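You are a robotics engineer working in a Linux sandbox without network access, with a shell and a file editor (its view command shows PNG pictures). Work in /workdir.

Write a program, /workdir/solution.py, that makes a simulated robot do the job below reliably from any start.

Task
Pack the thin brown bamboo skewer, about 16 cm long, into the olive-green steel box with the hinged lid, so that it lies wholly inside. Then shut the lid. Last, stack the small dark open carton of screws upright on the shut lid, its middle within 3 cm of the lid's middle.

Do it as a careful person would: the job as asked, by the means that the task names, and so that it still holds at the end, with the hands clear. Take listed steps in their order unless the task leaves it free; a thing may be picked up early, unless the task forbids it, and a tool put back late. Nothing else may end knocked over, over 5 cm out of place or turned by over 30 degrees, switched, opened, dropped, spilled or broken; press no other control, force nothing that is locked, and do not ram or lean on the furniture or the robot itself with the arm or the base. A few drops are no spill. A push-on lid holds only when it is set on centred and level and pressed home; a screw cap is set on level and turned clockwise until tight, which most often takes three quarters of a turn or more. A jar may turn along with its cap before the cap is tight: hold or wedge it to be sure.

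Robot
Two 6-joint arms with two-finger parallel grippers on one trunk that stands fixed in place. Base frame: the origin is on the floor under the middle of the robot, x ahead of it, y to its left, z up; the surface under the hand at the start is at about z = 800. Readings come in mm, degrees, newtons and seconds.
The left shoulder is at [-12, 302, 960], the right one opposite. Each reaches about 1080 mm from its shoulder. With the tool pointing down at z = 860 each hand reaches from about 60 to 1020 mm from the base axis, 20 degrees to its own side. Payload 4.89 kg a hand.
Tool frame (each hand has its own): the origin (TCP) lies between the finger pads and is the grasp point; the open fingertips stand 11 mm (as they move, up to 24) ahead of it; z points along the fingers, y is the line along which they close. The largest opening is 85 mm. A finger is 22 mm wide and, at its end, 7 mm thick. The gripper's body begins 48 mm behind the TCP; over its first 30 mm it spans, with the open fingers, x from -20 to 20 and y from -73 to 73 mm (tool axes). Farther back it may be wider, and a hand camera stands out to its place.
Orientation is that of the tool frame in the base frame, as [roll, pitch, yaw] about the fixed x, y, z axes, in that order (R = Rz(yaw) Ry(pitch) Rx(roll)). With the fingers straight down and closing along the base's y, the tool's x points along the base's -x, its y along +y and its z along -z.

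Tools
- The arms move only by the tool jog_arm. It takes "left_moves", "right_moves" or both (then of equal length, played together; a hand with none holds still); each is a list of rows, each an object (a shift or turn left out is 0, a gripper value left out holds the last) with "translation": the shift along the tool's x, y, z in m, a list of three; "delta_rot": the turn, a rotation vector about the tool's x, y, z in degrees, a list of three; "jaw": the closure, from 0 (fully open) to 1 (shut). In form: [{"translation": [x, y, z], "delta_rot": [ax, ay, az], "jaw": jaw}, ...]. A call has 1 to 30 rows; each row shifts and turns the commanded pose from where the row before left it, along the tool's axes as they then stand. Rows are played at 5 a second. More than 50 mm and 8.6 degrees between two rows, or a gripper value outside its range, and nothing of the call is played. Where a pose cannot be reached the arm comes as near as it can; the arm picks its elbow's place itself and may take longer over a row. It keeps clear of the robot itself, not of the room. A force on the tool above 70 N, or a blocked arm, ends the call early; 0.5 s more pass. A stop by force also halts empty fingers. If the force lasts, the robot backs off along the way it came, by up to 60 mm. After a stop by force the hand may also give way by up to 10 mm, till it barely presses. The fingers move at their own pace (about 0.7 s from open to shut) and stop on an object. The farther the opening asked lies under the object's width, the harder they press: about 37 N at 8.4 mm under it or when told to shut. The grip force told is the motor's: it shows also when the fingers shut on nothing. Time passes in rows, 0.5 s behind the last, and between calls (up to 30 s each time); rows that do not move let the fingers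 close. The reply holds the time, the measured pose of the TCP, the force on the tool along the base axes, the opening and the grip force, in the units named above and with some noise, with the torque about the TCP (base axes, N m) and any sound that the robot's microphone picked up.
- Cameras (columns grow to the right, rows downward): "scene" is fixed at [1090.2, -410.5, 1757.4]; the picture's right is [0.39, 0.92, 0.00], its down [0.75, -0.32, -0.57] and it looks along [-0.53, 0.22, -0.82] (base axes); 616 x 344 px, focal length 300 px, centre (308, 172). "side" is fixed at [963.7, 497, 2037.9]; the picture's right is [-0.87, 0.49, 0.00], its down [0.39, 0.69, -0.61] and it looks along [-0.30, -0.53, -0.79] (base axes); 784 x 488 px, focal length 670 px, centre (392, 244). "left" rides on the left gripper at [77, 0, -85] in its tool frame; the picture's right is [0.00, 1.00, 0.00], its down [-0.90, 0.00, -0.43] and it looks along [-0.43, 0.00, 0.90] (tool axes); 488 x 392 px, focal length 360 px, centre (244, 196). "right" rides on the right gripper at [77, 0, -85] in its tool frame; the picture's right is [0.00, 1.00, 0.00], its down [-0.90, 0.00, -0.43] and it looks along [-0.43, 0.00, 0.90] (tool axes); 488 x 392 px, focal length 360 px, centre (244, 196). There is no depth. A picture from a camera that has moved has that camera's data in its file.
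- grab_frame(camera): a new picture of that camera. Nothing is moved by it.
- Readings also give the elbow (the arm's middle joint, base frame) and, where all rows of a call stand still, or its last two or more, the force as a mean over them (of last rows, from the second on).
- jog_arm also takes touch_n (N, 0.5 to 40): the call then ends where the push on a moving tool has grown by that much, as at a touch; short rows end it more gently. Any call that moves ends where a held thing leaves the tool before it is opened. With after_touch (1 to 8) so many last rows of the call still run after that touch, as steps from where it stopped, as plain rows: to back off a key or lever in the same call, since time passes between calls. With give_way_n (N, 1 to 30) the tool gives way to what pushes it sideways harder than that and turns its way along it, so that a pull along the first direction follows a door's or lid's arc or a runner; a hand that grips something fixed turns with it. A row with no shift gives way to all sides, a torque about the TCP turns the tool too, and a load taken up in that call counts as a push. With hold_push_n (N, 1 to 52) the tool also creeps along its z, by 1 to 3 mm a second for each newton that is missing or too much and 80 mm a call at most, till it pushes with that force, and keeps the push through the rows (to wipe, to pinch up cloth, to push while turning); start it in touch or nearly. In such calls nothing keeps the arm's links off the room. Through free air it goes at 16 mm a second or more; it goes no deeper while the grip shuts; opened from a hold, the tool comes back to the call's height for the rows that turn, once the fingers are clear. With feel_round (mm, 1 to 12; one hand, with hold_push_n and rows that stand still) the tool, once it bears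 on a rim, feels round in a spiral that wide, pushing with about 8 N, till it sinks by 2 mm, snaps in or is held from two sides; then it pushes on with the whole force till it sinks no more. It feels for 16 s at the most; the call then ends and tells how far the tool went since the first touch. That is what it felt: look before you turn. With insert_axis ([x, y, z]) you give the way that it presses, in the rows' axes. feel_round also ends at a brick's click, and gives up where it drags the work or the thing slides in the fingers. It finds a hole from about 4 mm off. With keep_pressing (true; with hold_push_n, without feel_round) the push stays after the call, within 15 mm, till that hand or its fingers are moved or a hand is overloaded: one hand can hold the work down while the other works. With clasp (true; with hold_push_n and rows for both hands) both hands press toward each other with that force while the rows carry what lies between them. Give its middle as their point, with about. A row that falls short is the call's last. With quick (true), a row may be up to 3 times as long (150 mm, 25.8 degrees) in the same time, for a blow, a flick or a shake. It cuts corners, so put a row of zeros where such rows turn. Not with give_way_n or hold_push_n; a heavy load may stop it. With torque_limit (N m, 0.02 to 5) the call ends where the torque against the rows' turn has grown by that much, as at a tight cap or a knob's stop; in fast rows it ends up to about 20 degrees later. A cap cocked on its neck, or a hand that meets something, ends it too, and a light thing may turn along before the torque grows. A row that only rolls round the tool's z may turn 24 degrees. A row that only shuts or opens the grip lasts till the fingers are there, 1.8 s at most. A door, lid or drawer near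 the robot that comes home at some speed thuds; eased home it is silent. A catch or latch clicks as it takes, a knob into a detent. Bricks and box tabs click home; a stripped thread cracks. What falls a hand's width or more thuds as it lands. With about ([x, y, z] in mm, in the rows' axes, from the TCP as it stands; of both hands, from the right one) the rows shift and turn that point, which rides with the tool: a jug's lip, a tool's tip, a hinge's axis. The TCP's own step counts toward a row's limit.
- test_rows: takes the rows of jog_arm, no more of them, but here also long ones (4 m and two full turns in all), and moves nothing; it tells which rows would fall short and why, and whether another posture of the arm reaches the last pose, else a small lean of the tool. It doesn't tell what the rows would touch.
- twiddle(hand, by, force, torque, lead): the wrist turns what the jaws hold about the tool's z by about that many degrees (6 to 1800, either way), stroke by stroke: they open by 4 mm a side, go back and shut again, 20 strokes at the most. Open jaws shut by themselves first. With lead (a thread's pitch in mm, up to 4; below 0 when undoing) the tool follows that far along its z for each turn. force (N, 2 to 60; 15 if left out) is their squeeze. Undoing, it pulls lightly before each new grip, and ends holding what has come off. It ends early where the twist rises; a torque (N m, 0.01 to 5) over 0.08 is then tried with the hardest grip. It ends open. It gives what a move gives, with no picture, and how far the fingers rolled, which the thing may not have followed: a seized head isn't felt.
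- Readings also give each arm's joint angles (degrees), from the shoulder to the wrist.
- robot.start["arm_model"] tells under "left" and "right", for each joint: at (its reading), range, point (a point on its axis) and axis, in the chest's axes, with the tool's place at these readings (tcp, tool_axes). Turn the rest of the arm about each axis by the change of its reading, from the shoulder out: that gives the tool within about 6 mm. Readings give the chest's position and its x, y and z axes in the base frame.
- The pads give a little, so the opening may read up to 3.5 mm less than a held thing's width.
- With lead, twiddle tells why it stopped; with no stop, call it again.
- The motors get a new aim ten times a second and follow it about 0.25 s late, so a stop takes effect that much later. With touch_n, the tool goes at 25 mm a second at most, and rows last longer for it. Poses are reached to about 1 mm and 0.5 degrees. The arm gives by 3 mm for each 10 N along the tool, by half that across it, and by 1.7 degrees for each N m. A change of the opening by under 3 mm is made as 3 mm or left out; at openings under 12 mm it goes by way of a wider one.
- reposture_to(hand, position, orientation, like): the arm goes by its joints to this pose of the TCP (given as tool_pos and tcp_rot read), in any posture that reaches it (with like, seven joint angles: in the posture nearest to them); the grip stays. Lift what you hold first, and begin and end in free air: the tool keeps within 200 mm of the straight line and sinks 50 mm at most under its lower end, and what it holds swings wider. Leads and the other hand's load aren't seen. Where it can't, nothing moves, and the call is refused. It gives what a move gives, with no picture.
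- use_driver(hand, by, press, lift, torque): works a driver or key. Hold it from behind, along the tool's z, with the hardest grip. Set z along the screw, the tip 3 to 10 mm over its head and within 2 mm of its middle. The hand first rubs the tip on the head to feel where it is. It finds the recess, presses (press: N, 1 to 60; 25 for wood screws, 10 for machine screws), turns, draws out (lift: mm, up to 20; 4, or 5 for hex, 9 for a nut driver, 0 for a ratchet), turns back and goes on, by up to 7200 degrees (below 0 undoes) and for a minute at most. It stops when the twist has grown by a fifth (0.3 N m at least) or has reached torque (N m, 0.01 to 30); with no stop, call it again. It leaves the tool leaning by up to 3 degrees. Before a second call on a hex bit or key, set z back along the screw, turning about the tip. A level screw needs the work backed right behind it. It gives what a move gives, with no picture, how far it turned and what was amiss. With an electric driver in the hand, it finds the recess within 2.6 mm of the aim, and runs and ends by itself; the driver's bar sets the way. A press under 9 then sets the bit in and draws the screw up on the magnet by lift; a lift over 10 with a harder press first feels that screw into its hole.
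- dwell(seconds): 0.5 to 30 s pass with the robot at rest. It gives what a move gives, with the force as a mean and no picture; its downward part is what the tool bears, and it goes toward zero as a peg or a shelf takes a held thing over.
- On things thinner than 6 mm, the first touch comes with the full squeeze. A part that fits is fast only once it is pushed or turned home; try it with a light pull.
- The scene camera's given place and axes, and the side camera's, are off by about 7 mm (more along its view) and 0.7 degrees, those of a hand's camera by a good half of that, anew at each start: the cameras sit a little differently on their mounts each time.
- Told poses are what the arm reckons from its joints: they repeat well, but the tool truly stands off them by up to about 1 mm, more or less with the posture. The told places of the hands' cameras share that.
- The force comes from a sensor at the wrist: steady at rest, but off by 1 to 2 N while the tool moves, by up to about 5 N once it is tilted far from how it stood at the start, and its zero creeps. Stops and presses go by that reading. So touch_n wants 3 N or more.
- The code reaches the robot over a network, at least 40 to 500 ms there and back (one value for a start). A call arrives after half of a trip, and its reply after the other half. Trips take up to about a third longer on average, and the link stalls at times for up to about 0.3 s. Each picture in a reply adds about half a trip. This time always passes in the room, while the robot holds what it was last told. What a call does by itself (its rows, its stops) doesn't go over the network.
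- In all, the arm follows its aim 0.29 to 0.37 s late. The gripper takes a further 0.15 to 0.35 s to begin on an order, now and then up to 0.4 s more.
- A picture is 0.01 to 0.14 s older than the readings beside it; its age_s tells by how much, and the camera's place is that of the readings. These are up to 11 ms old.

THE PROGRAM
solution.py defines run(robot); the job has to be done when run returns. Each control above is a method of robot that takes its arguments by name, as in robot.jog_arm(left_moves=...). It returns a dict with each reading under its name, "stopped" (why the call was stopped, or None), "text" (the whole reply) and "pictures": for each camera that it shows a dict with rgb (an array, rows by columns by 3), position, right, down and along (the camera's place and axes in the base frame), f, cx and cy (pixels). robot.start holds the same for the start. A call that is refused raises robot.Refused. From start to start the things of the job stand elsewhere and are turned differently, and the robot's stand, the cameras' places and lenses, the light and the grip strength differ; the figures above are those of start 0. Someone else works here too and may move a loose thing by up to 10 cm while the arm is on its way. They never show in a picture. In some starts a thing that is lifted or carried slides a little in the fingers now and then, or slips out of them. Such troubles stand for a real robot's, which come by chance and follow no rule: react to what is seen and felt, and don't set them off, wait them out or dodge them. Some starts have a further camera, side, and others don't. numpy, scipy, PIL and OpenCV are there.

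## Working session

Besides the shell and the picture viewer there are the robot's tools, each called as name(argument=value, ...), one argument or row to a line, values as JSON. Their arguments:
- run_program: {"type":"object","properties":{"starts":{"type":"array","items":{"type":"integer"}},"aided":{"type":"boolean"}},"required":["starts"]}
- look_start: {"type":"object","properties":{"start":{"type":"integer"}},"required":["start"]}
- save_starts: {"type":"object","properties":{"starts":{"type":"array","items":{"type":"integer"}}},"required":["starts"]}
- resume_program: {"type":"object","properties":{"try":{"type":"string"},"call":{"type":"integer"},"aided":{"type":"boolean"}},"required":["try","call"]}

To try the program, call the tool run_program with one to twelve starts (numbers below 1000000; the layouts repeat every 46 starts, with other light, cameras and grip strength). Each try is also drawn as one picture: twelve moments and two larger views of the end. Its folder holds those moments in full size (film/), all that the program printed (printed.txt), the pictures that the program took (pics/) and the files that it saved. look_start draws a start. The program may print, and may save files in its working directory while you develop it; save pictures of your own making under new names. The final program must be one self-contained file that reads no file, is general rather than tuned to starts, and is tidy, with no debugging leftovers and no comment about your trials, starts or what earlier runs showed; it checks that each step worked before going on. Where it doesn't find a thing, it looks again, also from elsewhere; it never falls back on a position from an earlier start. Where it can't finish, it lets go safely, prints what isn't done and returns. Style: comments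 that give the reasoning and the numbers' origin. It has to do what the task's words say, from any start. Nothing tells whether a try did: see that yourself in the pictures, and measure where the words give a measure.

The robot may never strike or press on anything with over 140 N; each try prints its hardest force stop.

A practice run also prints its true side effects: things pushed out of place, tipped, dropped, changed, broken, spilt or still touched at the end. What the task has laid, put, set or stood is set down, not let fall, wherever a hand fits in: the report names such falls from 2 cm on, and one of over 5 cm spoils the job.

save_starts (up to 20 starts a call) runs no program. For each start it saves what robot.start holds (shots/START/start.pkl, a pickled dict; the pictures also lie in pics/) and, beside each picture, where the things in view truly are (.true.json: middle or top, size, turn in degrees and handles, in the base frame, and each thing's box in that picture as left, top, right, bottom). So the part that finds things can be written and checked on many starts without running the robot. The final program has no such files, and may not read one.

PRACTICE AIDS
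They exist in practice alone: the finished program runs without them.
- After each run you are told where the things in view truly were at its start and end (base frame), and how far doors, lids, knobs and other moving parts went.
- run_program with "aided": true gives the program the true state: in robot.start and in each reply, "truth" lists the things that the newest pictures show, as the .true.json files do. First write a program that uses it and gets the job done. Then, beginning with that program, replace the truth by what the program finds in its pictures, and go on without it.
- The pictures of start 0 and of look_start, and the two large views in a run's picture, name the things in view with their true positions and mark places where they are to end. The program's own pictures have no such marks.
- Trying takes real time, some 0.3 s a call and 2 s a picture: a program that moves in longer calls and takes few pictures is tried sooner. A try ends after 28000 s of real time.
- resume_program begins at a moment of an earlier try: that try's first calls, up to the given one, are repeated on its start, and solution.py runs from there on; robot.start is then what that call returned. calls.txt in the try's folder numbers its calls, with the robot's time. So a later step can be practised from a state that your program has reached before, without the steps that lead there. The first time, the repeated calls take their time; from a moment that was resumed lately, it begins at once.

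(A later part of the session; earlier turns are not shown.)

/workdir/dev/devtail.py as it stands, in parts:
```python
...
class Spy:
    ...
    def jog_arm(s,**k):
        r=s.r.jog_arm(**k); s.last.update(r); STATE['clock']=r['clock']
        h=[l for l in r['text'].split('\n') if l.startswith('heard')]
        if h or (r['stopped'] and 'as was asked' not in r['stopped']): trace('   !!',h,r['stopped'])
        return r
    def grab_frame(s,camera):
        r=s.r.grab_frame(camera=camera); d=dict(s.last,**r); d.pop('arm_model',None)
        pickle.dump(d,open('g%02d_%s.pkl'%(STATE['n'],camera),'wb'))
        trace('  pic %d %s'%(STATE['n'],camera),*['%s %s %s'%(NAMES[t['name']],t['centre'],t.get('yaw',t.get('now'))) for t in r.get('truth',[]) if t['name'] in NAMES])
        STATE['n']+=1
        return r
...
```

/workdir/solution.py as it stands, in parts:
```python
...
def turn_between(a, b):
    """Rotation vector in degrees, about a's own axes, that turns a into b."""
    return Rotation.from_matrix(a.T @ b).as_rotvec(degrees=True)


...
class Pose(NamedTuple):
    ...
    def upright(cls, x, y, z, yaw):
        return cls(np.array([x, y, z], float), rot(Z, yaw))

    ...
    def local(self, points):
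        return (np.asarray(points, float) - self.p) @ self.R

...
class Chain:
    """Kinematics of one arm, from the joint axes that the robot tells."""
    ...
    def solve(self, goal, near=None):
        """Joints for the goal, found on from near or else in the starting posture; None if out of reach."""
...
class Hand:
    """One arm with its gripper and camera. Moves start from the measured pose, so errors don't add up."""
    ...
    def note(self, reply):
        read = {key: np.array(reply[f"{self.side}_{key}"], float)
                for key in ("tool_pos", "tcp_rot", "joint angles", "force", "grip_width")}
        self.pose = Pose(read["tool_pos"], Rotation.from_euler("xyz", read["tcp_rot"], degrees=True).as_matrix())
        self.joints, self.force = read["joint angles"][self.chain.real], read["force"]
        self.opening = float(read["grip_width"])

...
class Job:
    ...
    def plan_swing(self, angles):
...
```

```bash
cd /workdir/dev; cat parts/40_job.py
```

```text
# ----------------------------------------------------------------------------- grips
class Cargo(NamedTuple):
    """A thing to carry. Its frame stands on its underside, with x along its length."""
    name: str
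    width: float        # between the pads
    opening: float      # of the fingers as they come and go
    put_rises: tuple    # heights over its place, best first, from which the hand looks before it sinks
    balls: np.ndarray
    grips: list         # (cost, tool pose in the thing's frame)
    rolls: tuple        # how far the hand may lean about the thing's length to reach it


def grip_at(point, pitch, pads):
    """Tool pose that has its own point pads at point, closing across x, the camera's side raised by pitch."""
    axes = pointing_down(X) @ rot(Y, pitch)
    return Pose(np.asarray(point, float) - axes @ pads, axes)


# The very tips take the skewer: a pitched hand with their lower corner. 12 mm off its middle
# toward the camera, its end is in the picture.
SKEWER = Cargo("skewer", 2 * SKEWER_RADIUS, 18.0, (235, 150),
               beads((-SKEWER_LENGTH / 2, 0, 6), (SKEWER_LENGTH / 2, 0, 6), 6),
               [(pitch + 0.25 * abs(along - 12),
                 grip_at((along, 0, SKEWER_RADIUS), pitch, (-min(pitch, 9), 0, tip_length(4) - SKEWER_RADIUS)))
                for pitch, along in lattice((0, 9, 18, 27), (-55, -35, -12, 12, 35, 55))],
               (0, -4, 4))
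# 30 mm up, the pads cover the carton's widest part, and their slim ends fit beside the lid's handle.
CARTON = Cargo("carton", 2 * CARTON_HALF[1], FULL_OPENING, (100, 65),
               beads((-25, 0, 30), (25, 0, 30), 38),
               [(abs(pitch) + 0.5 * abs(along) + 3 * (height - 30), grip_at((along, 0, height), pitch, (0, 0, 0)))
                for pitch, along, height in lattice((0, -12, 12, 24), (0, -20, 20), (30, 35))],
               (0,))

# The carton's middle goes this far toward the hinge from the box's, so that a finger, opened by
# 4 mm, fits between it and the handle. That is 19 mm from the lid's middle; 30 are allowed.
STACK_OFFSET, STACK_TOLERANCE = 17.0, 27.0
HANDLE_OPENING = 20.0      # leaves 6 mm to the bar on each side, and as much to the lid


def handle_grip(box, angle, side, open_lean, shut_lean, pitch):
    """Tool pose on the handle's bar with the lid at angle, the tips 10 mm past the bar's middle.

    The bar rolls between the pads, so the hand only has to lean back enough to clear the open lid.
    """
    lean = shut_lean + (open_lean - shut_lean) * angle / LID_OPEN
    axes = box.R @ rot(X, -lean) @ pointing_down(side * X) @ rot(Y, pitch)
    return Pose(lid_frame(box, angle).at(BAR) - 14 * axes[:, 2], axes)


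def both_ways(pose):
    return [pose, pose.turned(Z, 180)]


def flat_distance(a, b):
    return np.linalg.norm((a - b)[:2])


# ----------------------------------------------------------------------------- the job
class Job:
    def __init__(self, robot):
        self.robot = robot
        self.hands = [Hand(robot, side) for side in ("right", "left")]
        self.active = None
        self.parked = []
        self.start_views = [hand.start_view for hand in self.hands] + [View(robot.start["pictures"]["scene"])]
        self.box, self.lid_angle = None, LID_OPEN
        self.last_seen = {}         # name of a cargo: pose where it was last seen or let go
        self.cargo, self.taken_at = None, None
        self.setbacks = 0

    # ------------------------------------------------------------------------- getting about
    @staticmethod
    def rest_pose(hand):
        """High up beside the robot, where the arm hides nothing and leaves the other one room."""
        outward = np.sign(hand.chain.base[1])
        return Pose(hand.chain.base + [240, 200 * outward, 270], pointing_down((-1, -0.6 * outward)))

    def robot_obstacles(self, hand):
        other = next(h for h in self.hands if h is not hand)
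        resting = other.chain.balls(other.chain.solve(self.rest_pose(other)), hand_balls(FULL_OPENING))
        trunk = block(Pose(np.zeros(3), np.eye(3)), 0, [45 + SELF_MARGIN, 45 + SELF_MARGIN, 2000])
        return [trunk, cloud(np.vstack(resting) + [0, 0, 0, SELF_MARGIN])]

    def box_obstacles(self):
        if self.box is None:        # it may be anywhere
            return [below(TABLE_Z + OPEN_HEIGHT)]
        return [block(self.box, Z * BOX_HALF[2], BOX_HALF), *lid_obstacles(self.box, self.lid_angle)]

    def obstacles(self, hand):
        return self.robot_obstacles(hand) + self.box_obstacles()

    def route(self, hand, goal, opening, start=None, load=None):
        """A way through free air to goal, from the hand's pose or from start; None if there is none."""
        joints = hand.joints if start is None else hand.chain.solve(start)
        balls = hand.balls(opening) if load is None else np.vstack([hand_balls(opening), load])
        obstacles = self.obstacles(hand) + [below(CLUTTER_Z)]
        # If it can, the way also clears the box wherever someone may have slid it meanwhile.
        height = OPEN_HEIGHT if self.lid_angle else LID_TOP + BAR[2]
        slid = [block(self.box, 0, [BOX_HALF[0] + 100, BOX_HALF[1] + 160, height])] if self.box else []
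        for others in (obstacles + slid, obstacles):
            path = hand.chain.route(joints, hand.pose if start is None else start, goal, balls, others)
            if path:
                return path
        return None

    def park(self, hand):
        if hand not in self.parked:
            path = self.route(hand, self.rest_pose(hand), hand.opening)
            if path is None:
                raise Setback(f"the {hand.side} arm has no free way to its rest")
            hand.go(path)
            self.parked.append(hand)

    def travel(self, hand, path, opening=None):
        """Take the other arm out of the way, then go."""
        self.park(next(h for h in self.hands if h is not hand))
        self.active, self.parked = hand, [h for h in self.parked if h is not hand]
        hand.go(path, opening)

    def change_cost(self, hand):
        return 0 if self.active in (hand, None) else 1

    # ------------------------------------------------------------------------- finding
    def look_at(self, point, distance):
        """A hand's view down on point from about that far. After each setback it is from another side."""
        options = []
        for hand in [self.active] if self.cargo else self.hands:
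            wanted = hand.pose.yaw + 100 * self.setbacks
            for tilt, heading, extra in lattice((10, 25, 40, 52), range(0, 360, 30), (0, 80, 160)):
                axes = pointing_down(rot(Z, heading) @ X) @ rot(Y, CAMERA_TILT - tilt)
                pose = Pose(point - axes @ (CAMERA_AT + (distance + extra) * rot(Y, -CAMERA_TILT) @ Z), axes)
                cost = (4 * tilt + 0.6 * extra + 0.3 * abs((heading - wanted + 180) % 360 - 180)
                        + 70 * self.change_cost(hand) + 0.1 * flat_distance(pose.p, hand.chain.base))
                if max(pose.p[0], pose.at(-200 * Z)[0]) < LOOKOUT_X:
                    options.append((cost, hand, pose))
        opening = None if self.cargo else FULL_OPENING
        for _, hand, pose in sorted(options, key=lambda option: option[0]):
            obstacles = self.obstacles(hand) + [below(CLUTTER_Z)]
            path = hand.chain.can_follow([pose], hand.balls(opening), obstacles, 20) and self.route(hand, pose, opening)
            if path:
                self.travel(hand, path, opening)
                return hand.look()
        return None

    def overviews(self):
        """Sets of wide views: those of the start, then new ones from high over the bench, part by part."""
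        yield self.start_views
        for x, y in ((620, -80), (520, -380), (520, 300), (850, -150), (850, 150)):
            view = self.look_at(np.array([x, y, TABLE_Z]), 520)
            if view:
                yield [view]

    def search(self, name, last, guess, sight):
        """Look closely where the thing last was, then wherever the wide views suggest it."""
        found = last and sight(last)
        for views in () if found else self.overviews():
            found = next(filter(None, map(sight, guess(views))), None)
            if found:
                break
        if not found:
            raise Setback(f"the {name} was not found")
        return found

    def find_box(self):
        last = self.box
        self.box, self.lid_angle = self.search("box", last, lambda views: guess_box(views, self.lid_angle)[:1],
                                               lambda rough: self.sight_box(rough, last))

    def sight_box(self, rough, last):
        for _ in range(2):
            view = self.look_at(rough.p + 60 * Z, 370)
            fits = [(*fit_box(view, pose, angle, 24), angle) for angle in (LID_OPEN, 0.0)
                    for pose in [rough] + guess_box([view], angle)] if view else []
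            # Shut, the box looks alike both ways round, but nobody turns it that far.
            fits = [fit for fit in fits if fit[2] or not last or fit[0].R[:, 0] @ last.R[:, 0] > 0]
            if not fits:
                return None
            box, support, angle = max(fits, key=lambda fit: fit[1])
            trace('box', box, support, angle)
            if support > 0.7 and flat_distance(box.p, rough.p) < 60:
                return box, angle
            rough = box
        return None

    def refit_box(self, view):
        """Correct the box's pose from a view just before touching it; False if it has been moved."""
        box, support = fit_box(view, self.box, self.lid_angle, 10)
        trace('refit', box, support)
        if support < 0.6 or flat_distance(box.p, self.box.p) > 10:
            return False
        self.box = box
        return True

    def find_skewer(self):
        def guess(views):
            sticks = [stick for view in views for stick in find_sticks(view, TABLE_Z + 2, (700, 0), 600)]
            return [stick.pose for stick in sticks if stick.length > 110 or not all(stick.closed)][:3]

        def sight(rough):
            for _ in range(2):
                view = self.look_at(rough.p, 330)
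                sticks = find_sticks(view, TABLE_Z + 3, rough.p, 240) if view else []
                trace('sticks', [(s.pose, round(s.length), s.closed) for s in sticks])
                if not sticks:
                    return None
                rough = sticks[0].pose
                # The point tapers out of sight, so the skewer measures up to 20 mm short.
                if all(sticks[0].closed) and sticks[0].length > SKEWER_LENGTH - 24:
                    return rough
            return None

        self.last_seen["skewer"] = self.search("skewer", self.last_seen.get("skewer"), guess, sight)
        return self.last_seen["skewer"]

    def find_carton(self):
        def sight(rough):
            for _ in range(2):
                view = self.look_at(rough.p + 40 * Z, 290)
                if not view:
                    return None
                on_lid = [pose for pose in guess_carton([view], TABLE_Z + LID_TOP) if self.over_box(pose.p)]
                fits = [fit_carton(view, pose, 20) for pose in [rough] + guess_carton([view]) + on_lid]
                carton, support = max(fits, key=lambda fit: fit[1])
                trace('carton', carton, support)
                if support < 0.6:
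                    return None
                if flat_distance(carton.p, rough.p) < 70:
                    self.refit_box(view)
                    return carton
                rough = carton
            return None

        self.last_seen["carton"] = self.search("carton", self.last_seen.get("carton"), guess_carton, sight)
        return self.last_seen["carton"]

    def over_box(self, points, margin=0.0):
        return np.all(np.abs(self.box.local(points)[..., :2]) < BOX_HALF[:2] - margin)

    def bare_spots(self):
        """Places between the arms where the bench is bare for a thing and the fingers round it."""
        view = self.look_at(np.array([620.0, 30.0, TABLE_Z]), 520)
        patch = lattice(np.arange(-95, 96, 5), np.arange(-60, 61, 5), [0])
        spots = [Pose.upright(x, y, TABLE_Z, yaw)
                 for x, y, yaw in lattice(range(480, 781, 40), range(-200, 281, 40), (0, 60, 120))]
        spots = [spot for spot in spots if view and view.bare(spot.at(patch))]
        return sorted(spots, key=lambda spot: flat_distance(spot.p, np.array([600, 0, 0])))

    # ------------------------------------------------------------------------- planning
    def plan_put(self, hand, cargo, held, goals, fixtures, start=None):
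        """Tool pose that sets the thing, held so in the tool frame, at one of the goals, and the way there."""
        obstacles = self.robot_obstacles(hand) + fixtures
        for rise, goal in itertools.product(cargo.put_rises, goals):
            put = goal @ held.inverse
            above = put.shifted(rise * Z)
            if hand.chain.can_follow([put, put.toward(above, 0.2), above], hand_balls(cargo.width), obstacles, 3):
                path = self.route(hand, above, cargo.width, start, carried(cargo.balls, held))
                if path:
                    return put, path
        return None

    def plan_take(self, cargo, pose, goals, fixtures):
        """The plainest grip with which one hand can take the thing at pose and set it at one of the goals."""
        options = [(cost + abs(roll) + 8 * self.change_cost(hand) + 0.01 * flat_distance(pose.p, hand.chain.base),
                    hand, way.turned(X, roll) @ grip, grip.inverse)
                   for hand, way, roll, (cost, grip) in itertools.product(self.hands, both_ways(pose), cargo.rolls, cargo.grips)]
        options.sort(key=lambda option: option[0])
        obstacles = {hand: self.obstacles(hand) for hand in self.hands}
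        for margin in (10, 1):
            for _, hand, take, held in options:
                # At full stretch the hand can only rise while it draws in.
                above = next((above for above in (hand.chain.lifted(take, RISE, inward) for inward in (0, 50))
                              if hand.chain.can_follow([take, take.toward(above, 0.3), above],
                                                       hand_balls(cargo.opening), obstacles[hand], margin)), None)
                path = (above and self.plan_put(hand, cargo, held, goals, fixtures, above)
                        and self.route(hand, above, FULL_OPENING))
                if path:
                    return hand, take, held, path
        return None

    # ------------------------------------------------------------------------- carrying
    def carry(self, cargo, pose, find, goals, fixtures):
        """Take the thing at pose to one of goals(), by way of a bare spot if no one grip does it."""
        plan = self.plan_take(cargo, pose, goals(), fixtures())
        if plan is None:
            for spot in self.bare_spots()[:12]:
                plan = (self.plan_take(cargo, spot, goals(), fixtures())
                        and self.plan_take(cargo, pose, both_ways(spot), self.box_obstacles()))
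                if plan:
                    trace('relay', spot)
                    hand, held = self.take(cargo, *plan)
                    self.put(hand, cargo, held, lambda: both_ways(spot), self.box_obstacles, at_box=False)
                    plan = self.plan_take(cargo, find(), goals(), fixtures())
                    break
        if plan is None:
            raise Setback(f"no arm can bring the {cargo.name} to the box")
        hand, held = self.take(cargo, *plan)
        self.put(hand, cargo, held, goals, fixtures, at_box=True)

    def take(self, cargo, hand, take, held, path):
        """Take the thing and lift it. Returns the hand and the thing's pose in the tool frame."""
        trace('take', hand.side, take, held.inverse)
        self.travel(hand, path, FULL_OPENING)
        above = path[-1]
        (self.close_on_skewer if cargo is SKEWER else self.close_on_carton)(hand, take, held, above)
        hand.grip(0)
        trace('width', hand.opening)
        if not hand.holds(cargo.width):
            hand.grip(cargo.opening)        # before rising, lest something else comes along
            raise Setback(f"the fingers missed the {cargo.name}")
        self.cargo, self.taken_at, hand.load = cargo, hand.pose, carried(cargo.balls, held)
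        hand.line(hand.pose.shifted(12 * Z), step=5)
        hand.line(Pose(above.p, hand.pose.R), step=15)
        self.check_hold(hand)
        return hand, held

    def check_hold(self, hand):
        if not hand.holds(self.cargo.width):
            raise Setback(f"the {self.cargo.name} has slipped out")

    def close_on_skewer(self, hand, take, held, above):
        """Bring the open fingertips down on the bench on both sides of the skewer."""
        hand.line(take.toward(above, 0.3))
        expected = take @ held
        sticks = [stick for stick in find_sticks(hand.look(), TABLE_Z + 3, expected.p, 110)
                  if np.abs(expected.local(stick.ends)[:, 1]).max() < 15]
        trace('last', [(stick.pose, stick.length, stick.closed) for stick in sticks])
        if not sticks:
            raise Setback("the skewer is no longer where it was seen")
        # Its line is corrected; how far along it the fingers are shows once it is held.
        (x0, y0, _), (x1, y1, _) = expected.local(sticks[0].ends)
        slope = (y1 - y0) / (x1 - x0)
        correction = Pose.upright(0, y0 - slope * x0, 0, np.degrees(np.arctan(slope)))
        take = expected @ correction @ held.inverse
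        hand.grip(SKEWER.opening)
        hand.line(take.shifted(14 * Z), step=10)
        # Pads that don't bear on the bench ride over so thin a thing.
        if not hand.bear_down(24, 2.0):
            raise Setback("the fingers didn't reach the bench")

    def close_on_carton(self, hand, take, held, above):
        """Bring the open fingers down on both sides of the carton."""
        hand.line(take.toward(above, 0.55))
        expected = take @ held
        carton, support = fit_carton(hand.look(), expected, 12)
        trace('last', carton, support)
        if support < 0.5:
            raise Setback("the carton is no longer where it was seen")
        take = carton @ held.inverse
        hand.line(take.shifted(48 * Z), step=10)
        if hand.probe(take) and hand.pose.p[2] > take.p[2] + 6:
            raise Setback("a finger met something beside the carton")

    def put(self, hand, cargo, held, goals, fixtures, at_box):
        """Set the held thing down at one of goals(), which follow the box if that is moved."""
        for _ in range(3):
            plan = self.plan_put(hand, cargo, held, goals(), fixtures())
            if plan is None:
                raise Setback(f"the {hand.side} arm can't set the {cargo.name} down")
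            put, path = plan
            self.travel(hand, path)
            self.check_hold(hand)
            view = hand.look()
            held = (held_skewer if cargo is SKEWER else held_carton)(view, hand.pose, held)
            trace('held', held.inverse)
            if not at_box or self.refit_box(view):
                break
            self.find_box()
        else:
            raise Setback("the box could not be made out under the hand")
        put = min((goal @ held.inverse for goal in goals()), key=lambda pose: np.linalg.norm(pose.R - put.R))
        above = Pose(np.r_[put.p[:2], hand.pose.p[2]], put.R)
        hand.line(above, put.shifted(45 * Z), step=12)
        # The carton weighs 6 N, which the lid has to take over.
        touched = hand.bear_down(55, 1.0 if cargo is SKEWER else 5.0)
        trace('touch', hand.pose, put)
        if not touched or hand.pose.p[2] > put.p[2] + 16:
            raise Setback(f"the {cargo.name} didn't come down where it should")
        self.release(hand, hand.pose @ held)
        hand.line(Pose(hand.pose.p + 45 * Z, put.R), above, step=12)

    def release(self, hand, pose):
        if self.cargo is SKEWER:
            hand.follow([hand.pose.shifted(1.5 * Z)])       # so that the tips don't drag on the floor
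        hand.grip(max(self.cargo.width + 8, 14))
        self.last_seen[self.cargo.name] = Pose.upright(*pose.p[:2], self.level(pose.p), pose.yaw)
        self.cargo, hand.load = None, None

    def level(self, point):
        return TABLE_Z + (LID_TOP if self.box and not self.lid_angle and self.over_box(point) else 0)

    def nudge(self, carton, goals):
        """Slide the carton along its length, out from beside the box, till the fingers fit round it."""
        view = self.look_at(carton.p, 420)
        for distance, way in itertools.product(range(40, 181, 20), both_ways(carton)):
            # The carton itself hides the first 25 mm of the bench ahead.
            ahead = way.at(lattice(CARTON_HALF[0] + np.arange(25, distance + 10, 5), np.arange(-25, 26, 5), [0]))
            if not (view and view.bare(ahead) and self.plan_take(CARTON, way.shifted(distance * way.R[:, 0]), goals, [])):
                continue
            for hand, side in itertools.product(sorted(self.hands, key=self.change_cost), (1, -1)):
                # The back of a shut finger pushes; it stands 15 mm off the hand's axis there.
                begin = way @ Pose(np.array([-CARTON_HALF[0] - 30, 0, 38]), pointing_down(side * Y))
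                end = begin.shifted((distance + 15) * way.R[:, 0])
                stroke = [begin.shifted(RISE * Z), begin, begin.toward(end, 0.5), end, end.shifted(RISE * Z)]
                path = (hand.chain.can_follow(stroke, hand_balls(0), self.obstacles(hand), 5)
                        and self.route(hand, stroke[0], 0))
                if path:
                    trace('nudge', hand.side, begin, end)
                    self.travel(hand, path, 0)
                    hand.line(begin.shifted(60 * Z))
                    if hand.probe(begin) or hand.probe(end, touch=20):
                        raise Setback("something is in the way of sliding the carton")
                    hand.line(end.shifted(-10 * way.R[:, 0]), stroke[-1], step=10)
                    self.last_seen[CARTON.name] = way.shifted(distance * way.R[:, 0])
                    return True
        return False

    # ------------------------------------------------------------------------- the lid
    def plan_swing(self, angles):
        options = sorted(itertools.product(self.hands, (1, -1), (30, 22, 15), (0, 20, -20), (0, 15, -15, 30)),
                         key=lambda o: 1.5 * (30 - o[2]) + abs(o[3]) / 3 + 0.7 * abs(o[4]) + 8 * self.change_cost(o[0]))
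        for hand, *grip in options:
            arc = [handle_grip(self.box, angle, *grip) for angle in angles]
            before, after = (pose.shifted(-70 * pose.R[:, 2]) for pose in (arc[0], arc[-1]))
            if hand.chain.can_follow([before, *arc[::3], after], hand_balls(HANDLE_OPENING), self.robot_obstacles(hand), 5):
                path = self.route(hand, before, HANDLE_OPENING)
                if path:
                    return hand, grip, path
        raise Setback("no arm can follow the lid's handle")

    def swing_lid(self, goal):
        """Lead the lid by its handle to the angle goal, since it would slam if it were let fall."""
        angles = np.linspace(self.lid_angle, goal, 29)
        hand, grip, path = self.plan_swing(angles)
        trace('swing', hand.side, grip)
        self.travel(hand, path, HANDLE_OPENING)
        if not self.refit_box(hand.look()):
            raise Setback("the box is no longer where it was seen")
        arc = [handle_grip(self.box, angle, *grip) for angle in angles]
        hand.line(arc[0].shifted(-35 * arc[0].R[:, 2]), step=12)
        if hand.probe(arc[0]) and np.linalg.norm(hand.pose.p - arc[0].p) > 6:
            raise Setback("a finger met the lid or its handle")
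        hand.grip(0)
        trace('width', hand.opening, hand.force)
        if not hand.holds(2 * BAR_RADIUS):
            hand.grip(HANDLE_OPENING)
            raise Setback("the fingers missed the handle")
        stopped = hand.follow(arc[1:-1], touch_n=15)
        if not stopped:
            # The last degrees go by touch, and a little beyond, so that the lid is home when let go.
            hand.probe(handle_grip(self.box, goal + np.sign(goal - self.lid_angle) * 2, *grip), step=0.7)
        trace('swung', hand.pose, arc[-1], hand.force)
        hand.grip(HANDLE_OPENING)
        if np.linalg.norm(hand.pose.p - arc[-1].p) > 7:
            raise Setback("something stops the lid")
        self.lid_angle = goal
        self.back_off(hand)

    # ------------------------------------------------------------------------- the three steps
    def pack(self):
        def goals():
            return both_ways(self.box.shifted(BOX_FLOOR * Z))

        def fixtures():
            # The closed hand just fits between the long walls, along the box and in its middle.
            ends = [block(self.box, [sign * (BOX_HALF[0] - BOX_WALL / 2), 0, BOX_HALF[2]], [BOX_WALL / 2, *BOX_HALF[1:]])
                    for sign in (-1, 1)]
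            return ends + lid_obstacles(self.box, LID_OPEN)

        def packed(skewer):
            # Looked at from above, an end that lay on the rim would seem to be beyond the floor's edge.
            return self.over_box(skewer.at(np.outer((-1, 1), X) * (SKEWER_LENGTH / 2 - 8)))

        self.find_box()
        if not self.lid_angle:
            self.swing_lid(LID_OPEN)
        skewer = self.find_skewer()
        if not packed(skewer):
            self.carry(SKEWER, skewer, self.find_skewer, goals, fixtures)
            if not packed(self.find_skewer()):
                raise Setback("the skewer isn't inside the box")

    def shut(self):
        self.find_box()
        if self.lid_angle:
            self.swing_lid(0.0)
            self.find_box()
        if self.lid_angle:
            raise Setback("the lid is still open")

    def stack(self):
        def goals():
            return both_ways(self.box @ Pose.upright(0, STACK_OFFSET, LID_TOP, 0))

        def stacked(carton):
            middle = lid_frame(self.box, 0).at(LID_MIDDLE)
            return carton.p[2] > TABLE_Z + LID_TOP / 2 and flat_distance(carton.p, middle) < STACK_TOLERANCE

        if self.setbacks:
            self.shut()
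        carton = self.find_carton()
        if not stacked(carton):
            if not self.plan_take(CARTON, carton, goals(), []) and self.nudge(carton, goals()):
                carton = self.find_carton()
            self.carry(CARTON, carton, self.find_carton, goals, list)
            if not stacked(self.find_carton()):
                raise Setback("the carton isn't on the lid's middle")

    # ------------------------------------------------------------------------- after a setback
    @staticmethod
    def back_off(hand):
        """Draw the hand back along its fingers, the way it came, till it is over all low things."""
        distance = max(70.0, CLUTTER_Z + 50 - hand.pose.p[2])
        hand.follow(spaced([hand.pose, hand.pose.shifted(-distance * hand.pose.R[:, 2])], 12))

    def recover(self):
        """Get the working hand empty and clear; what it still holds goes back to where it was taken."""
        hand = self.active
        if hand is None or hand in self.parked:
            return
        if self.cargo and not hand.holds(self.cargo.width):
            point = hand.pose.p
            self.last_seen[self.cargo.name] = Pose.upright(*point[:2], self.level(point), hand.pose.yaw)
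            self.cargo, hand.load = None, None
        if hand.pose.p[2] < TABLE_Z + 230:
            self.back_off(hand)
        if self.cargo:
            over = self.taken_at.shifted(30 * Z)
            path = self.route(hand, hand.chain.lifted(over, 100, 40), self.cargo.width)
            if path is None:
                raise Setback(f"the {self.cargo.name} can't be taken back")
            self.travel(hand, path)
            hand.line(over)
            hand.bear_down(45, 1.0)
            self.release(hand, hand.pose)
            self.back_off(hand)

    def attempt(self, step):
        """Do the step, with new tries after setbacks. Returns the last setback, or None when it is done."""
        trouble, self.setbacks = None, 0
        while self.setbacks < TRIES:
            try:
                if trouble:
                    self.recover()
                step()
                return None
            except Setback as setback:
                print(f"Setback: {setback}.")
                trouble, self.setbacks = setback, self.setbacks + 1
        return trouble

    def leave(self):
        if self.setbacks == TRIES:
            self.recover()
        for hand in self.hands:
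            self.park(hand)


def run(robot):
    job = Job(robot)
    steps = {"pack the skewer": job.pack, "shut the lid": job.shut, "stack the carton": job.stack}
    for number, step in enumerate(steps.values()):
        trouble = job.attempt(step)
        if trouble:
            print(f"Not done, because {trouble}: {', '.join(list(steps)[number:])}.")
            break
    else:
        print("Done: the skewer is packed, the lid shut and the carton stacked on it.")
    try:
        job.leave()
    except Setback as setback:
        print(f"The arms are not at rest: {setback}.")
```

```bash
cd /workdir/dev; cat build.py devtail.py ed.py lg.py m.py lib.py common.py feas2.py; ls ../runs
```

```text
import glob,sys,re
src=''.join(open(f).read() for f in sorted(glob.glob('/workdir/dev/parts/*.py')))
if len(sys.argv)>1 and sys.argv[1]=='final':
    src=''.join(l for l in src.splitlines(True) if not re.match(r'\s*trace\(',l))
else:
    src+=open('/workdir/dev/devtail.py').read()
open('/workdir/solution.py','w').write(src)


# ---- development only
import pickle, time
LOG=[]; STATE={'n':0}
def fmt(a):
    if isinstance(a,Pose):
        e=Rotation.from_matrix(a.R).as_euler('xyz',degrees=True)
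        return '(%.1f %.1f %.1f|%.0f %.0f %.1f)'%(*a.p,*e)
    if isinstance(a,(list,tuple)): return '['+' '.join(map(fmt,a))+']'
    if isinstance(a,(float,np.floating)): return '%.2f'%a
    return str(a)
def trace(*a): LOG.append('%s %s'%(STATE.get('clock'),' '.join(map(fmt,a))))
NAMES={'long bamboo skewer':'sk','steel battery box':'box','battery box lid':'lid','box of wood screws':'ct'}
class Spy:
    def __init__(s,robot): s.r=robot; s.start=robot.start; s.Refused=robot.Refused; s.last=dict(robot.start)
    def jog_arm(s,**k):
        r=s.r.jog_arm(**k); s.last.update(r); STATE['clock']=r['clock']
        h=[l for l in r['text'].split('\n') if l.startswith('heard')]
        if h or (r['stopped'] and 'as was asked' not in r['stopped']): trace('   !!',h,r['stopped'])
        return r
    def grab_frame(s,camera):
        r=s.r.grab_frame(camera=camera); d=dict(s.last,**r); d.pop('arm_model',None)
        pickle.dump(d,open('g%02d_%s.pkl'%(STATE['n'],camera),'wb'))
        trace('  pic %d %s'%(STATE['n'],camera),*['%s %s %s'%(NAMES[t['name']],t['centre'],t.get('yaw',t.get('now'))) for t in r.get('truth',[]) if t['name'] in NAMES])
        STATE['n']+=1
        return r
_run=run
def run(robot):
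    t=time.process_time()
    try: _run(Spy(robot))
    finally:
        trace('cpu',time.process_time()-t)
        open('log.txt','w').write('\n'.join(LOG)+'\n')
def sub(part,*pairs):
    import glob
    p=glob.glob('/workdir/dev/parts/%s*'%part)[0]; s=open(p).read()
    for a,b in zip(pairs[::2],pairs[1::2]):
        assert s.count(a)==1,(s.count(a),a)
        s=s.replace(a,b)
    open(p,'w').write(s)
def between(part,a,b,new):
    import glob
    p=glob.glob('/workdir/dev/parts/%s*'%part)[0]; s=open(p).read()
    assert s.count(a)==1,(s.count(a),a)
    i=s.index(a); j=s.index(b,i+1)
    open(p,'w').write(s[:i]+new+s[j:])
import sys,re
prev={}
for l in open('/workdir/runs/%s/log.txt'%sys.argv[1]).read().split('\n')[int(sys.argv[2]):int(sys.argv[3])]:
    if ' pic ' in l:
        head=re.match(r'.*pic \d+ \w+',l).group(0); out=''
        for n,v in re.findall(r'(sk|box|lid|ct) (\[.*?\] \S+)',l):
            if prev.get(n)!=v: out+=' %s %s'%(n,v.replace('.0','').replace(',','')); prev[n]=v
        l=head+out
    print(l.replace('800.0|0 0','|').replace('True','T').replace('False','F')[:170])
from common import *
import sys
ims=[]
for a in sys.argv[1:]:
    if '_' in a: G=grabs(a); run=a; continue
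    k=[k for k in G if int(k[1:].split('_')[0])==int(a)][0]
    ims.append(label(list(G[k]['pictures'].values())[0]['rgb'],run[4:]+' '+k))
save('m.png',montage(ims,min(4,len(ims))))
import glob
exec(''.join(open(f).read() for f in sorted(glob.glob('/workdir/dev/parts/*.py'))))
from common import *
def tool_of(d,side): return Pose(np.array(d[side+'_tool_pos']),Rotation.from_euler('xyz',d[side+'_tcp_rot'],degrees=True).as_matrix())
def wrap(a,m=360): return (a+m/2)%m-m/2
import pickle, json, glob, os, numpy as np, cv2
def load(s):
    d=pickle.load(open(f'/workdir/shots/{s}/start.pkl','rb'))
    return d
def truth(s):
    T={}
    for f in glob.glob(f'/workdir/shots/{s}/pics/*.true.json'):
        cam=f.split('_')[-1].split('.')[0]
        for t in json.load(open(f))['things']:
            T.setdefault(t['name'],dict(t,cams=[]))['cams'].append(cam)
    return T
def starts():
    return sorted(int(x) for x in os.listdir('/workdir/shots'))
def save(name,rgb):
    cv2.imwrite('/workdir/out/'+name,np.ascontiguousarray(rgb[...,::-1]))
def montage(ims,cols):
    h=max(i.shape[0] for i in ims); w=max(i.shape[1] for i in ims)
    rows=(len(ims)+cols-1)//cols
    M=np.zeros((rows*h,cols*w,3),np.uint8)
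    for k,i in enumerate(ims):
        r,c=divmod(k,cols); M[r*h:r*h+i.shape[0],c*w:c*w+i.shape[1]]=i
    return M
def proj(p,X):
    X=np.asarray(X,float)-p['position']
    z=X@p['along']
    return np.stack([p['cx']+p['f']*(X@p['right'])/z,p['cy']+p['f']*(X@p['down'])/z],-1)
def crop(p,X,r,size=400):
    u,v=proj(p,X); d=(np.asarray(X)-p['position'])@p['along']; h=r*p['f']/d
    s=size/(2*h)
    M=np.array([[s,0,size/2-u*s],[0,s,size/2-v*s]])
    return cv2.warpAffine(p['rgb'],M,(size,size),flags=cv2.INTER_CUBIC)
def grabs(run):
    return {os.path.basename(f)[:-4]:pickle.load(open(f,'rb')) for f in sorted(glob.glob(f'/workdir/runs/{run}/g*.pkl'))}
def label(im,t):
    im=im.copy(); cv2.putText(im,t,(4,16),0,.5,(255,0,0),1,cv2.LINE_AA); return im
def ray(p,u,v):
    d=p['along']+p['right']*(u-p['cx'])/p['f']+p['down']*(v-p['cy'])/p['f']; return d/np.linalg.norm(d)
def tri(obs):
    A=np.zeros((3,3));b=np.zeros(3)
    for p,u,v in obs:
        d=ray(p,u,v);M=np.eye(3)-np.outer(d,d);A+=M;b+=M@p['position']
    return np.linalg.solve(A,b)
from lib import *
import time,sys
def trace(*a): pass
class R:
    def __init__(s,d): s.start=d
camera_shift=lambda *a:(np.zeros(3),0)
def mk(s):
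    d=load(s);T=truth(s); J=Job(R(d))
    for h in J.hands:
        h.pose=J.rest_pose(h); h.joints=h.chain.solve(h.pose)
    P=lambda n:Pose.upright(*T[n]['centre'][:2],800,T[n]['yaw'])
    J.box=P('steel battery box')
    return J,P('long bamboo skewer'),P('box of wood screws')
def desc(p):
    if not p: return 'NONE'
    h,take,held,path=p; g=held.inverse
    return '%s pitch %d along %d z %d'%(h.side[0],round(np.degrees(np.arcsin(g.R[0,2]))),g.p[0],g.p[2])
if __name__=='__main__':
  for s in (map(int,sys.argv[1:]) if sys.argv[1:] else range(46)):
    J,sk,ct=mk(s); t=time.time()
    ends=[block(J.box,[sg*98.5,0,42.5],[1.5,60,42.5]) for sg in(-1,1)]+lid_obstacles(J.box,105)
    a=desc(J.plan_take(SKEWER,sk,both_ways(J.box.shifted(4*Z)),ends))
    try: h,g,p=J.plan_swing(np.linspace(105,0,29)); b=h.side[0]+str(g)
    except Setback: b='NOSWING'
    J.lid_angle=0
    c=desc(J.plan_take(CARTON,ct,both_ways(J.box@Pose.upright(0,17,91,0)),[]))
    print(s,J.box.p[:2],round(J.box.yaw),sk.p[:2],ct.p[:2],'|',a,'|',b,'|',c,'| %.1f'%(time.time()-t),flush=True)
004_start2
005_start2
006_start2
007_start1
007_start12
007_start15
007_start2
007_start3
007_start8
008_start2
008_start20
008_start4
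009_start20
009_start27
009_start4
009_start43
010_start5
011_start16
011_start26
```

View /workdir/start0/pics/000_side.png

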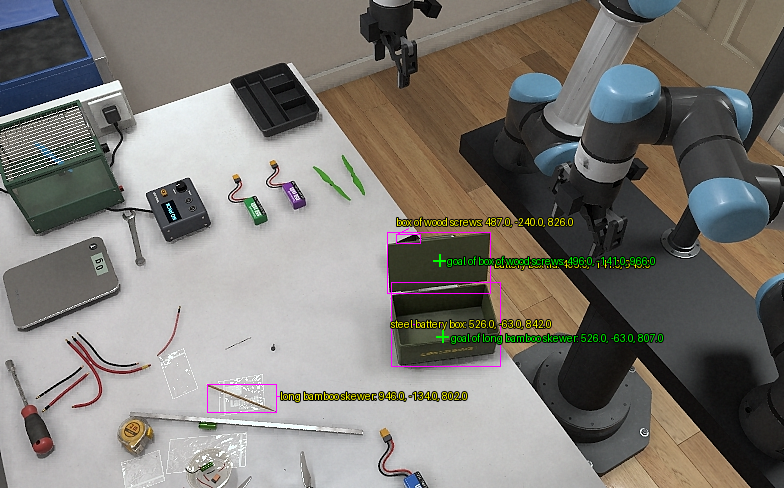

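```bash
cd /workdir/dev; python3 lg.py 009_start20 0 200 | tail -50; python3 lg.py 009_start4 0 200 | tail -32
```

```text
453.4   pic 69 right
457.2   pic 70 right
457.2 carton (498.1 -237.8 | 134.1) 0.15
468.2   pic 71 right
468.2 carton (387.9 30.5 | 123.7) 0.12
471.1   pic 72 right
471.1 carton (272.3 -88.0 | 87.4) 0.21
474.1   pic 73 right
474.1 carton (498.3 -256.8 | 133.6) 0.54
477.1   pic 74 right
480.0   pic 75 right
480.0 carton (393.2 -149.6 | 46.0) 0.15
486.6   pic 76 left
489.5   pic 77 left
489.5 carton (266.1 190.3 | 141.7) 0.17
492.5   pic 78 left
492.5 carton (244.2 231.1 | 99.4) 0.15
494.7   pic 79 left
494.7 carton (259.5 144.0 | -2.2) 0.00
507.8   pic 80 right
517.3   pic 81 left
519.8   pic 82 left
519.8 carton (937.5 318.0 | 76.1) 0.50
521.5   pic 83 left
521.5 carton (940.6 308.6 | 86.7) 0.56
525.3   pic 84 left
525.3 box (634.3 -91.7 | -116.6) 0.96 0.00
528.9   pic 85 left
528.9 carton (958.6 231.3 | 175.2) 0.50
533.4   pic 86 left
533.4 carton (540.2 -279.7 | 8.5) 0.27
544.3   pic 87 right
544.3 carton (880.6 -554.8 | 1.7) 0.17
547.6   pic 88 right
547.6 carton (891.0 -641.1 | 78.5) 0.25
552.7   pic 89 right
555.2   pic 90 right
555.2 carton (503.7 -245.3 | 117.2) 0.54
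557.9   pic 91 right
557.9 carton (567.8 -55.3 | 60.8) 0.00
560.2   pic 92 right
560.2 carton (482.3 -209.3 | 94.5) 0.28
562.6   pic 93 right
562.6 carton (385.7 -22.8 | -179.8) 0.00
574.2   pic 94 right
576.7   pic 95 right
576.7 carton (509.8 -249.6 | 134.7) 0.21
583.9   pic 96 left
587.2   pic 97 left
587.2 carton (759.5 548.6 | -10.5) 0.08
590.7 box (509.4 479.9 | -95.1) 0.05 105.00
593.5   pic 77 left ct [498 472 1119] 30
593.5 box (507.9 448.0 | -93.7) 0.08 105.00
598.9   pic 78 left ct [614 -150 1129] 1
602.1   pic 79 left ct [727 78 1182] 30
624.2   pic 80 left ct [530 -147 826] -91
624.2 box (528.9 446.2 | 92.7) 0.99 0.00
634.3   pic 81 left
634.3 carton (529.3 -147.7 | 89.2) 1.00
634.3 refit (528.9 446.2 | 92.7) 0.00
634.3 take left (529.3 -147.7 830.0|-180 0 89.2) (0.0 0.0 30.0|180 0 0.0)
639.7   pic 82 left
639.7 last (529.5 -147.0 | 88.7) 0.66
648.0 width 71.90
656.9   pic 83 left ct [512 446 1017] -87
656.9 held (0.0 0.0 30.0|180 0 0.0)
656.9 refit (527.3 457.4 | 92.9) 0.22
662.9   pic 84 left ct [523 434 1118] 60
662.9 box (530.0 446.4 | 92.6) 0.16 0.00
671.9   pic 85 left ct [542 453 1118] -149
671.9 box (508.1 468.9 | 103.7) 0.11 105.00
678.3   pic 86 left ct [516 450 1118] 0
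678.3 box (517.1 426.6 | -105.8) 0.10 105.00
684.4   pic 87 left ct [529 419 1118] 150
684.4 box (539.4 401.6 | -116.9) 0.08 105.00
695.1   pic 88 left ct [641 -46 1203] -120
699.1   pic 89 left ct [400 -173 1132] -60
705.2   pic 90 left ct [520 259 1205] 90
711.3   pic 91 left ct [732 56 1133] -59
715.5   pic 92 left ct [725 79 1181] 30
737.8 cpu 22.78
```

```bash
cd /workdir/dev; python3 m.py 009_start4 81 82 83; python3 lg.py 009_start4 0 45
```

```text
7.1   pic 0 left sk [896 -34 802] -51 box [527 446 842] 93 lid [444 442 949] 105 ct [530 -146 826] -90
7.1 box (528.1 447.8 | 92.9) 0.94 105.00
12.6   pic 1 left
12.6 sticks [[(899.4 -35.8 | -50.6) 147 [T T]]]
12.6 take left (864.4 6.7 824.8|-180 0 129.4) (55.0 0.0 24.8|180 0 0.0)
18.4   pic 2 left
18.4 last [[(889.9 -26.2 | -50.6) 132.00 [T F]]]
28.4 width 4.10
38.3   pic 3 left sk [527 450 1046] -87
38.3 held (55.0 0.0 24.8|180 0 0.0)
38.3 refit (528.7 446.3 | 93.2) 0.76
48.1 touch (526.9 501.0 831.3|179 0 92.9) (525.6 501.3 828.8|180 0 93.2)
58.2   pic 4 left sk [531 449 806] -86 box [528 446 842] 93 lid [445 442 949] 105
58.2 sticks [[(531.3 446.5 | 93.6) 154 [T T]]]
60.4   pic 5 left
60.4 box (529.4 446.3 | 92.3) 0.88 105.00
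60.4 swing left [1 30 0 15]
63.7   pic 6 left
63.7 refit (530.6 445.3 | 92.5) 0.94
70.5 width 8.10 [-0.8  0.   1.1]
83.8 swung (571.3 443.7 930.8|-180 -15 92.6) (570.7 443.5 932.0|180 -15 92.5) [0.6 0.1 0.3]
89.9   pic 7 left sk [534 449 806] -86 box [531 446 842] 93 lid [534 446 890] -0
89.9 box (529.8 446.3 | 92.7) 0.98 0.00
95.5   pic 8 left
95.5 carton (529.8 -146.8 | 90.2) 1.00
95.5 refit (529.8 446.3 | 92.7) 0.00
95.5 take left (529.8 -146.8 830.0|180 0 90.2) (0.0 0.0 30.0|180 0 0.0)
99.7   pic 9 left
99.7 last (529.6 -146.4 | 89.5) 0.68
107.8 width 71.90
116.7   pic 10 left ct [512 447 1017] -87
116.7 held (0.0 0.0 30.0|180 0 0.0)
116.7 refit (527.8 448.1 | 92.9) 0.21
118.9   pic 11 left ct [531 461 1118] -89
118.9 box (528.5 445.0 | 93.0) 0.17 0.00
120.8   pic 12 left ct [529 460 1118] -89
120.8 box (530.0 445.3 | 93.5) 0.18 0.00
123.0   pic 13 left ct [529 464 1118] -90
123.0 box (525.7 448.3 | -88.6) 0.09 105.00
124.9   pic 14 left ct [526 463 1118] -90
124.9 box (513.5 431.6 | -90.6) 0.05 105.00
130.5   pic 15 left ct [643 -45 1206] -119
134.8   pic 16 left ct [519 -141 1131] -90
139.3   pic 17 left ct [520 342 1205] -90
141.9   pic 18 left ct [540 494 1118] -90
```

View /workdir/out/m.png

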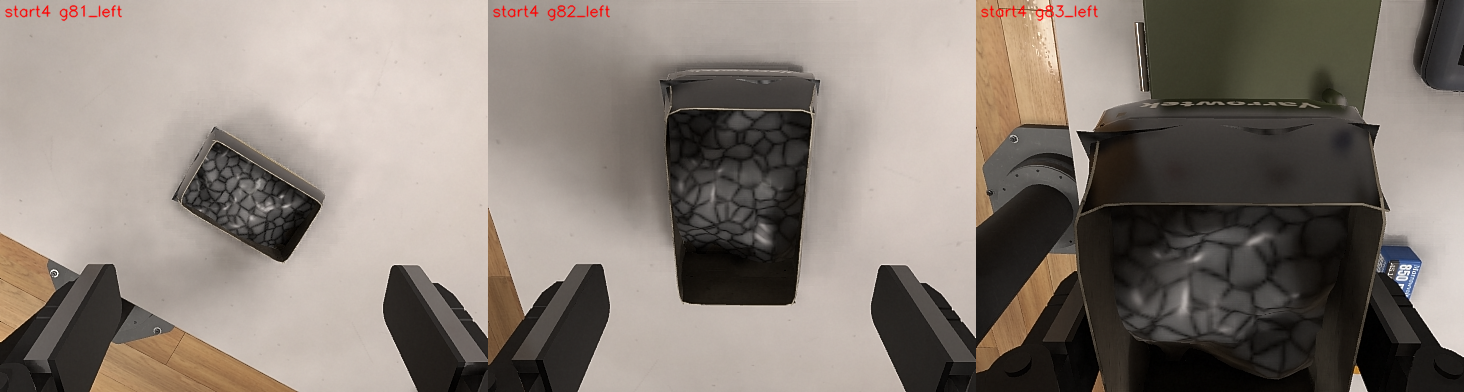

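```bash
cd /workdir/dev; python3 lg.py 009_start43 0 200 | grep -v pic | tail -30; tail -12 ../runs/009_start43/calls.txt | cut -c1-400; ls ../runs/009_start43 | head -50
```

```text
34.0 box (440.6 109.4 | 91.3) 0.72 105.00
39.2 sticks []
51.1 sticks [[(269.6 199.2 | 89.7) 105 [T F]] [(390.5 58.5 | 89.9) 64 [T T]] [(321.6 20.4 | 90.2) 57 [T T]] [(390.0 212.0 | 90.1) 52 [T F]]]
57.2 sticks [[(175.1 297.9 | 89.6) 86 [T F]]]
61.9 sticks [[(175.9 37.7 | 89.3) 133 [T F]] [(176.0 38.0 | 89.3) 132 [T F]]]
65.7 sticks []
81.5 sticks [[(329.3 184.8 | 90.4) 56 [T T]]]
89.3 sticks [[(191.9 186.4 | 89.8) 85 [T F]] [(301.1 86.9 | 91.3) 56 [T T]]]
120.2 sticks [[(898.7 -136.9 | -50.3) 142 [T T]]]
120.2 take right (906.4 -146.1 824.8|180 0 -50.3) (12.0 0.0 24.8|180 0 0.0)
127.7 last [[(898.1 -135.8 | -50.4) 148.00 [T T]]]
141.0 width 4.00
155.7 held (12.0 0.0 24.8|180 0 0.0)
155.7 refit (443.4 112.2 | 91.0) 0.89
165.8 touch (443.7 123.4 831.8|179 0 90.8) (443.2 124.2 828.8|180 0 91.0)
177.9 sticks [[(445.3 107.3 | 90.9) 161 [T T]]]
180.4 box (443.6 112.4 | 91.4) 0.71 105.00
180.4 swing right [1 30 0 0]
189.6 box (442.6 111.7 | 91.1) 0.78 105.00
189.6 swing right [1 30 0 0]
202.1 box (443.8 110.2 | 91.0) 0.96 105.00
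202.1 swing right [1 30 0 0]
214.4 box (444.9 113.2 | 90.6) 0.78 105.00
214.4 swing right [1 30 0 0]
220.3 box (444.3 113.1 | 90.9) 0.86 105.00
220.3 swing right [1 30 0 0]
229.7 box (442.6 111.6 | 90.8) 0.85 105.00
229.7 swing right [1 30 0 0]
240.7 cpu 8.43

74 209.1 s jog_arm
75 211.2 s jog_arm
76 214.4 s jog_arm
77 214.9 s grab_frame
78 217.8 s jog_arm
79 220.3 s jog_arm
80 220.8 s grab_frame
81 224.1 s jog_arm
82 229.7 s jog_arm
83 230.2 s grab_frame
84 235.4 s jog_arm
85 240.7 s jog_arm
calls.txt
film
film.png
g00_left.pkl
g01_left.pkl
g02_left.pkl
g03_left.pkl
g04_left.pkl
g05_left.pkl
g06_left.pkl
g07_left.pkl
g08_left.pkl
g09_left.pkl
g10_left.pkl
g11_left.pkl
g12_right.pkl
g13_left.pkl
g14_right.pkl
g15_right.pkl
g16_right.pkl
g17_right.pkl
g18_right.pkl
g19_right.pkl
g20_right.pkl
g21_right.pkl
g22_right.pkl
g23_right.pkl
g24_right.pkl
log.txt
pics
printed.txt
solution.py
```

```bash
cd /workdir/dev; cat parts/*.py > ../solution.py; cat >> ../solution.py <<'EOF'

def trace(*a): pass
def run(robot):
    import pickle
    st=dict(robot.start)
    J=Job.__new__(Job); J.robot=robot
    print(list(st))
    class R: pass
    if 'arm_model' not in st: print('no model'); return
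    hs=[]
    for side in ('right','left'):
        h=Hand.__new__(Hand); h.robot=robot; h.side=side; h.chain=Chain(st,side); h.note(st); h.load=None; hs.append(h)
    J.hands=hs; J.active=hs[0]; J.parked=[hs[1]]; J.box=Pose.upright(444.3,113.1,800,90.9); J.lid_angle=105; J.cargo=None
    hand,grip,path=J.plan_swing(np.linspace(105,0,29))
    print(hand.side,grip,len(path),path[-1].p, hand.chain.solve(path[-1]).round(0))
    rows=[{"translation": (a.local(b.p) / 1000).tolist(),"delta_rot": turn_between(a.R, b.R).tolist()} for a, b in zip([hand.pose, *path], path)]
    r=robot.test_rows(right_moves=rows[:30]); print({k:v for k,v in r.items() if k!='pictures'})
    r=robot.jog_arm(right_moves=rows[:30]); print(r['text'])
    robot.grab_frame(camera='scene')
EOF
```

```text
(no output)
```

resume_program(
  try="009_start43",
  call=79,
)

```text
start 43: the program ran to its end; ended at 224 s after 3 calls; force stops 0; side effects: none; picture: runs/012_start43/film.png
truly, at the start (base frame, mm): long bamboo skewer middle [896.0, -134.0, 802.0], turned -51.0 degrees; steel battery box middle [441.0, 111.0, 842.0], turned 91.0 degrees; battery box lid middle [358.0, 110.0, 949.0], turned to 105.0 degrees (shut 0.0, open 105.0); box of wood screws middle [561.0, 73.0, 826.0], turned -90.0 degrees; arming switch middle [679.0, 420.0, 840.0], slid to 0.0 (shut 0.0, open 10.0); pitch stick middle [723.0, 417.0, 851.0], turned to 0.0 degrees (shut -26.0, open 26.0); beeper switch middle [679.0, 510.0, 840.0], slid to 0.0 (shut 0.0, open 10.0); throttle stick middle [714.0, 503.0, 849.0], turned to -26.0 degrees (shut -26.0, open 26.0); radio power switch middle [727.0, 465.0, 840.0], slid to 0.0 (shut 0.0, open 10.0)
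truly, at the end (base frame, mm): long bamboo skewer middle [444.0, 109.0, 806.0], turned 91.0 degrees; steel battery box middle [442.0, 111.0, 842.0], turned 90.0 degrees; battery box lid middle [359.0, 110.0, 949.0], turned to 105.0 degrees (shut 0.0, open 105.0); box of wood screws middle [561.0, 73.0, 826.0], turned -90.0 degrees
truly, parts that move: battery box lid turns from 0 (shut) to 105 (open) degrees: 105 at the start, 105 to 105 on the way, 105 at the end; arming switch slides from 0 (shut) to 10 (open) mm: 0 at the start, 0 to 0 on the way, 0 at the end; pitch stick turns from -26 (shut) to 26 (open) degrees: 0 at the start, 0 to 0 on the way, 0 at the end; beeper switch slides from 0 (shut) to 10 (open) mm: 0 at the start, 0 to 0 on the way, 0 at the end; throttle stick turns from -26 (shut) to 26 (open) degrees: -26 at the start, -26 to -26 on the way, -26 at the end; radio power switch slides from 0 (shut) to 10 (open) mm: 0 at the start, 0 to 0 on the way, 0 at the end; front left motor turns from 0 (shut) to 360 (open) degrees: -0 at the start, -0 to -0 on the way, -0 at the end; flight camera turns from 0 (shut) to 50 (open) degrees: 17 at the start, 17 to 17 on the way, 17 at the end
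['stopped', 'text', 'clock', 'left_tool_pos', 'left_tcp_rot', 'left_force', 'left_wrist_torque', 'left_grip_width', 'left_grasp_force', 'left_joint angles', 'left_elbow', 'right_tool_pos', 'right_tcp_rot', 'right_force', 'right_wrist_torque', 'right_grip_width', 'right_grasp_force', 'right_joint angles', 'right_elbow', "right joints allow a turn about the tool's z of", 'chest position', 'chest axes', 'pictures', 'arm_model']
right [1, 30, 0, 0] 8 [ 281.26916419  110.53890697 1049.82487506] [ 65.   8. 104. 126. 117. 151.]
{'stopped': None, 'text': 'right hand would fall short: row 7, 8 (row 7: the arm would meet the other arm; short by 21.0 mm and 6.0 degrees; no clear posture reaches the last pose from here; it does with the tool turned by [9.0, 11.0, 5.0] degrees about the base axes)', 'right hand would fall short': 'row 7, 8 (row 7: the arm would meet the other arm; short by 21.0 mm and 6.0 degrees; no clear posture reaches the last pose from here; it does with the tool turned by [9.0, 11.0, 5.0] degrees about the base axes)'}
clock: 223.5
left_tool_pos: [301.8, 621.5, 1228.3]
left_tcp_rot: [-179.9, -0.1, -149.4]
left_force: [0.1, 0.6, 0.3]
left_wrist_torque: [-0.11, -0.01, 0.01]
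left_grip_width: 85.2
left_grasp_force: 0.2
left_joint angles: [-65.0, -25.8, 0.0, 96.7, 70.8, 90.0, -34.4]
left_elbow: [-11.9, 249.0, 1343.2]
right_tool_pos: [318.5, 114.7, 1067.6]
right_tcp_rot: [160.3, 2.0, 98.2]
right_force: [0.6, 0.5, -1.2]
right_wrist_torque: [-0.08, 0.03, -0.01]
right_grip_width: 85.2
right_grasp_force: 0.0
right_joint angles: [57.7, 9.1, 0.0, 96.4, 117.1, 106.1, 137.5]
right_elbow: [90.1, -358.9, 1380.0]
right hand out of reach, approached as far as the arm can: row 7 (row 7: the arm would meet the other arm; short by 21.0 mm and 6.0 degrees)
right joints allow a turn about the tool's z of: [30.0, -310.0]
chest position: [0.1, -0.1, 960.1]
chest axes: [[1.0, 0.0, 0.0], [0.0, 1.0, 0.0], [0.0, 0.0, 1.0]]
```

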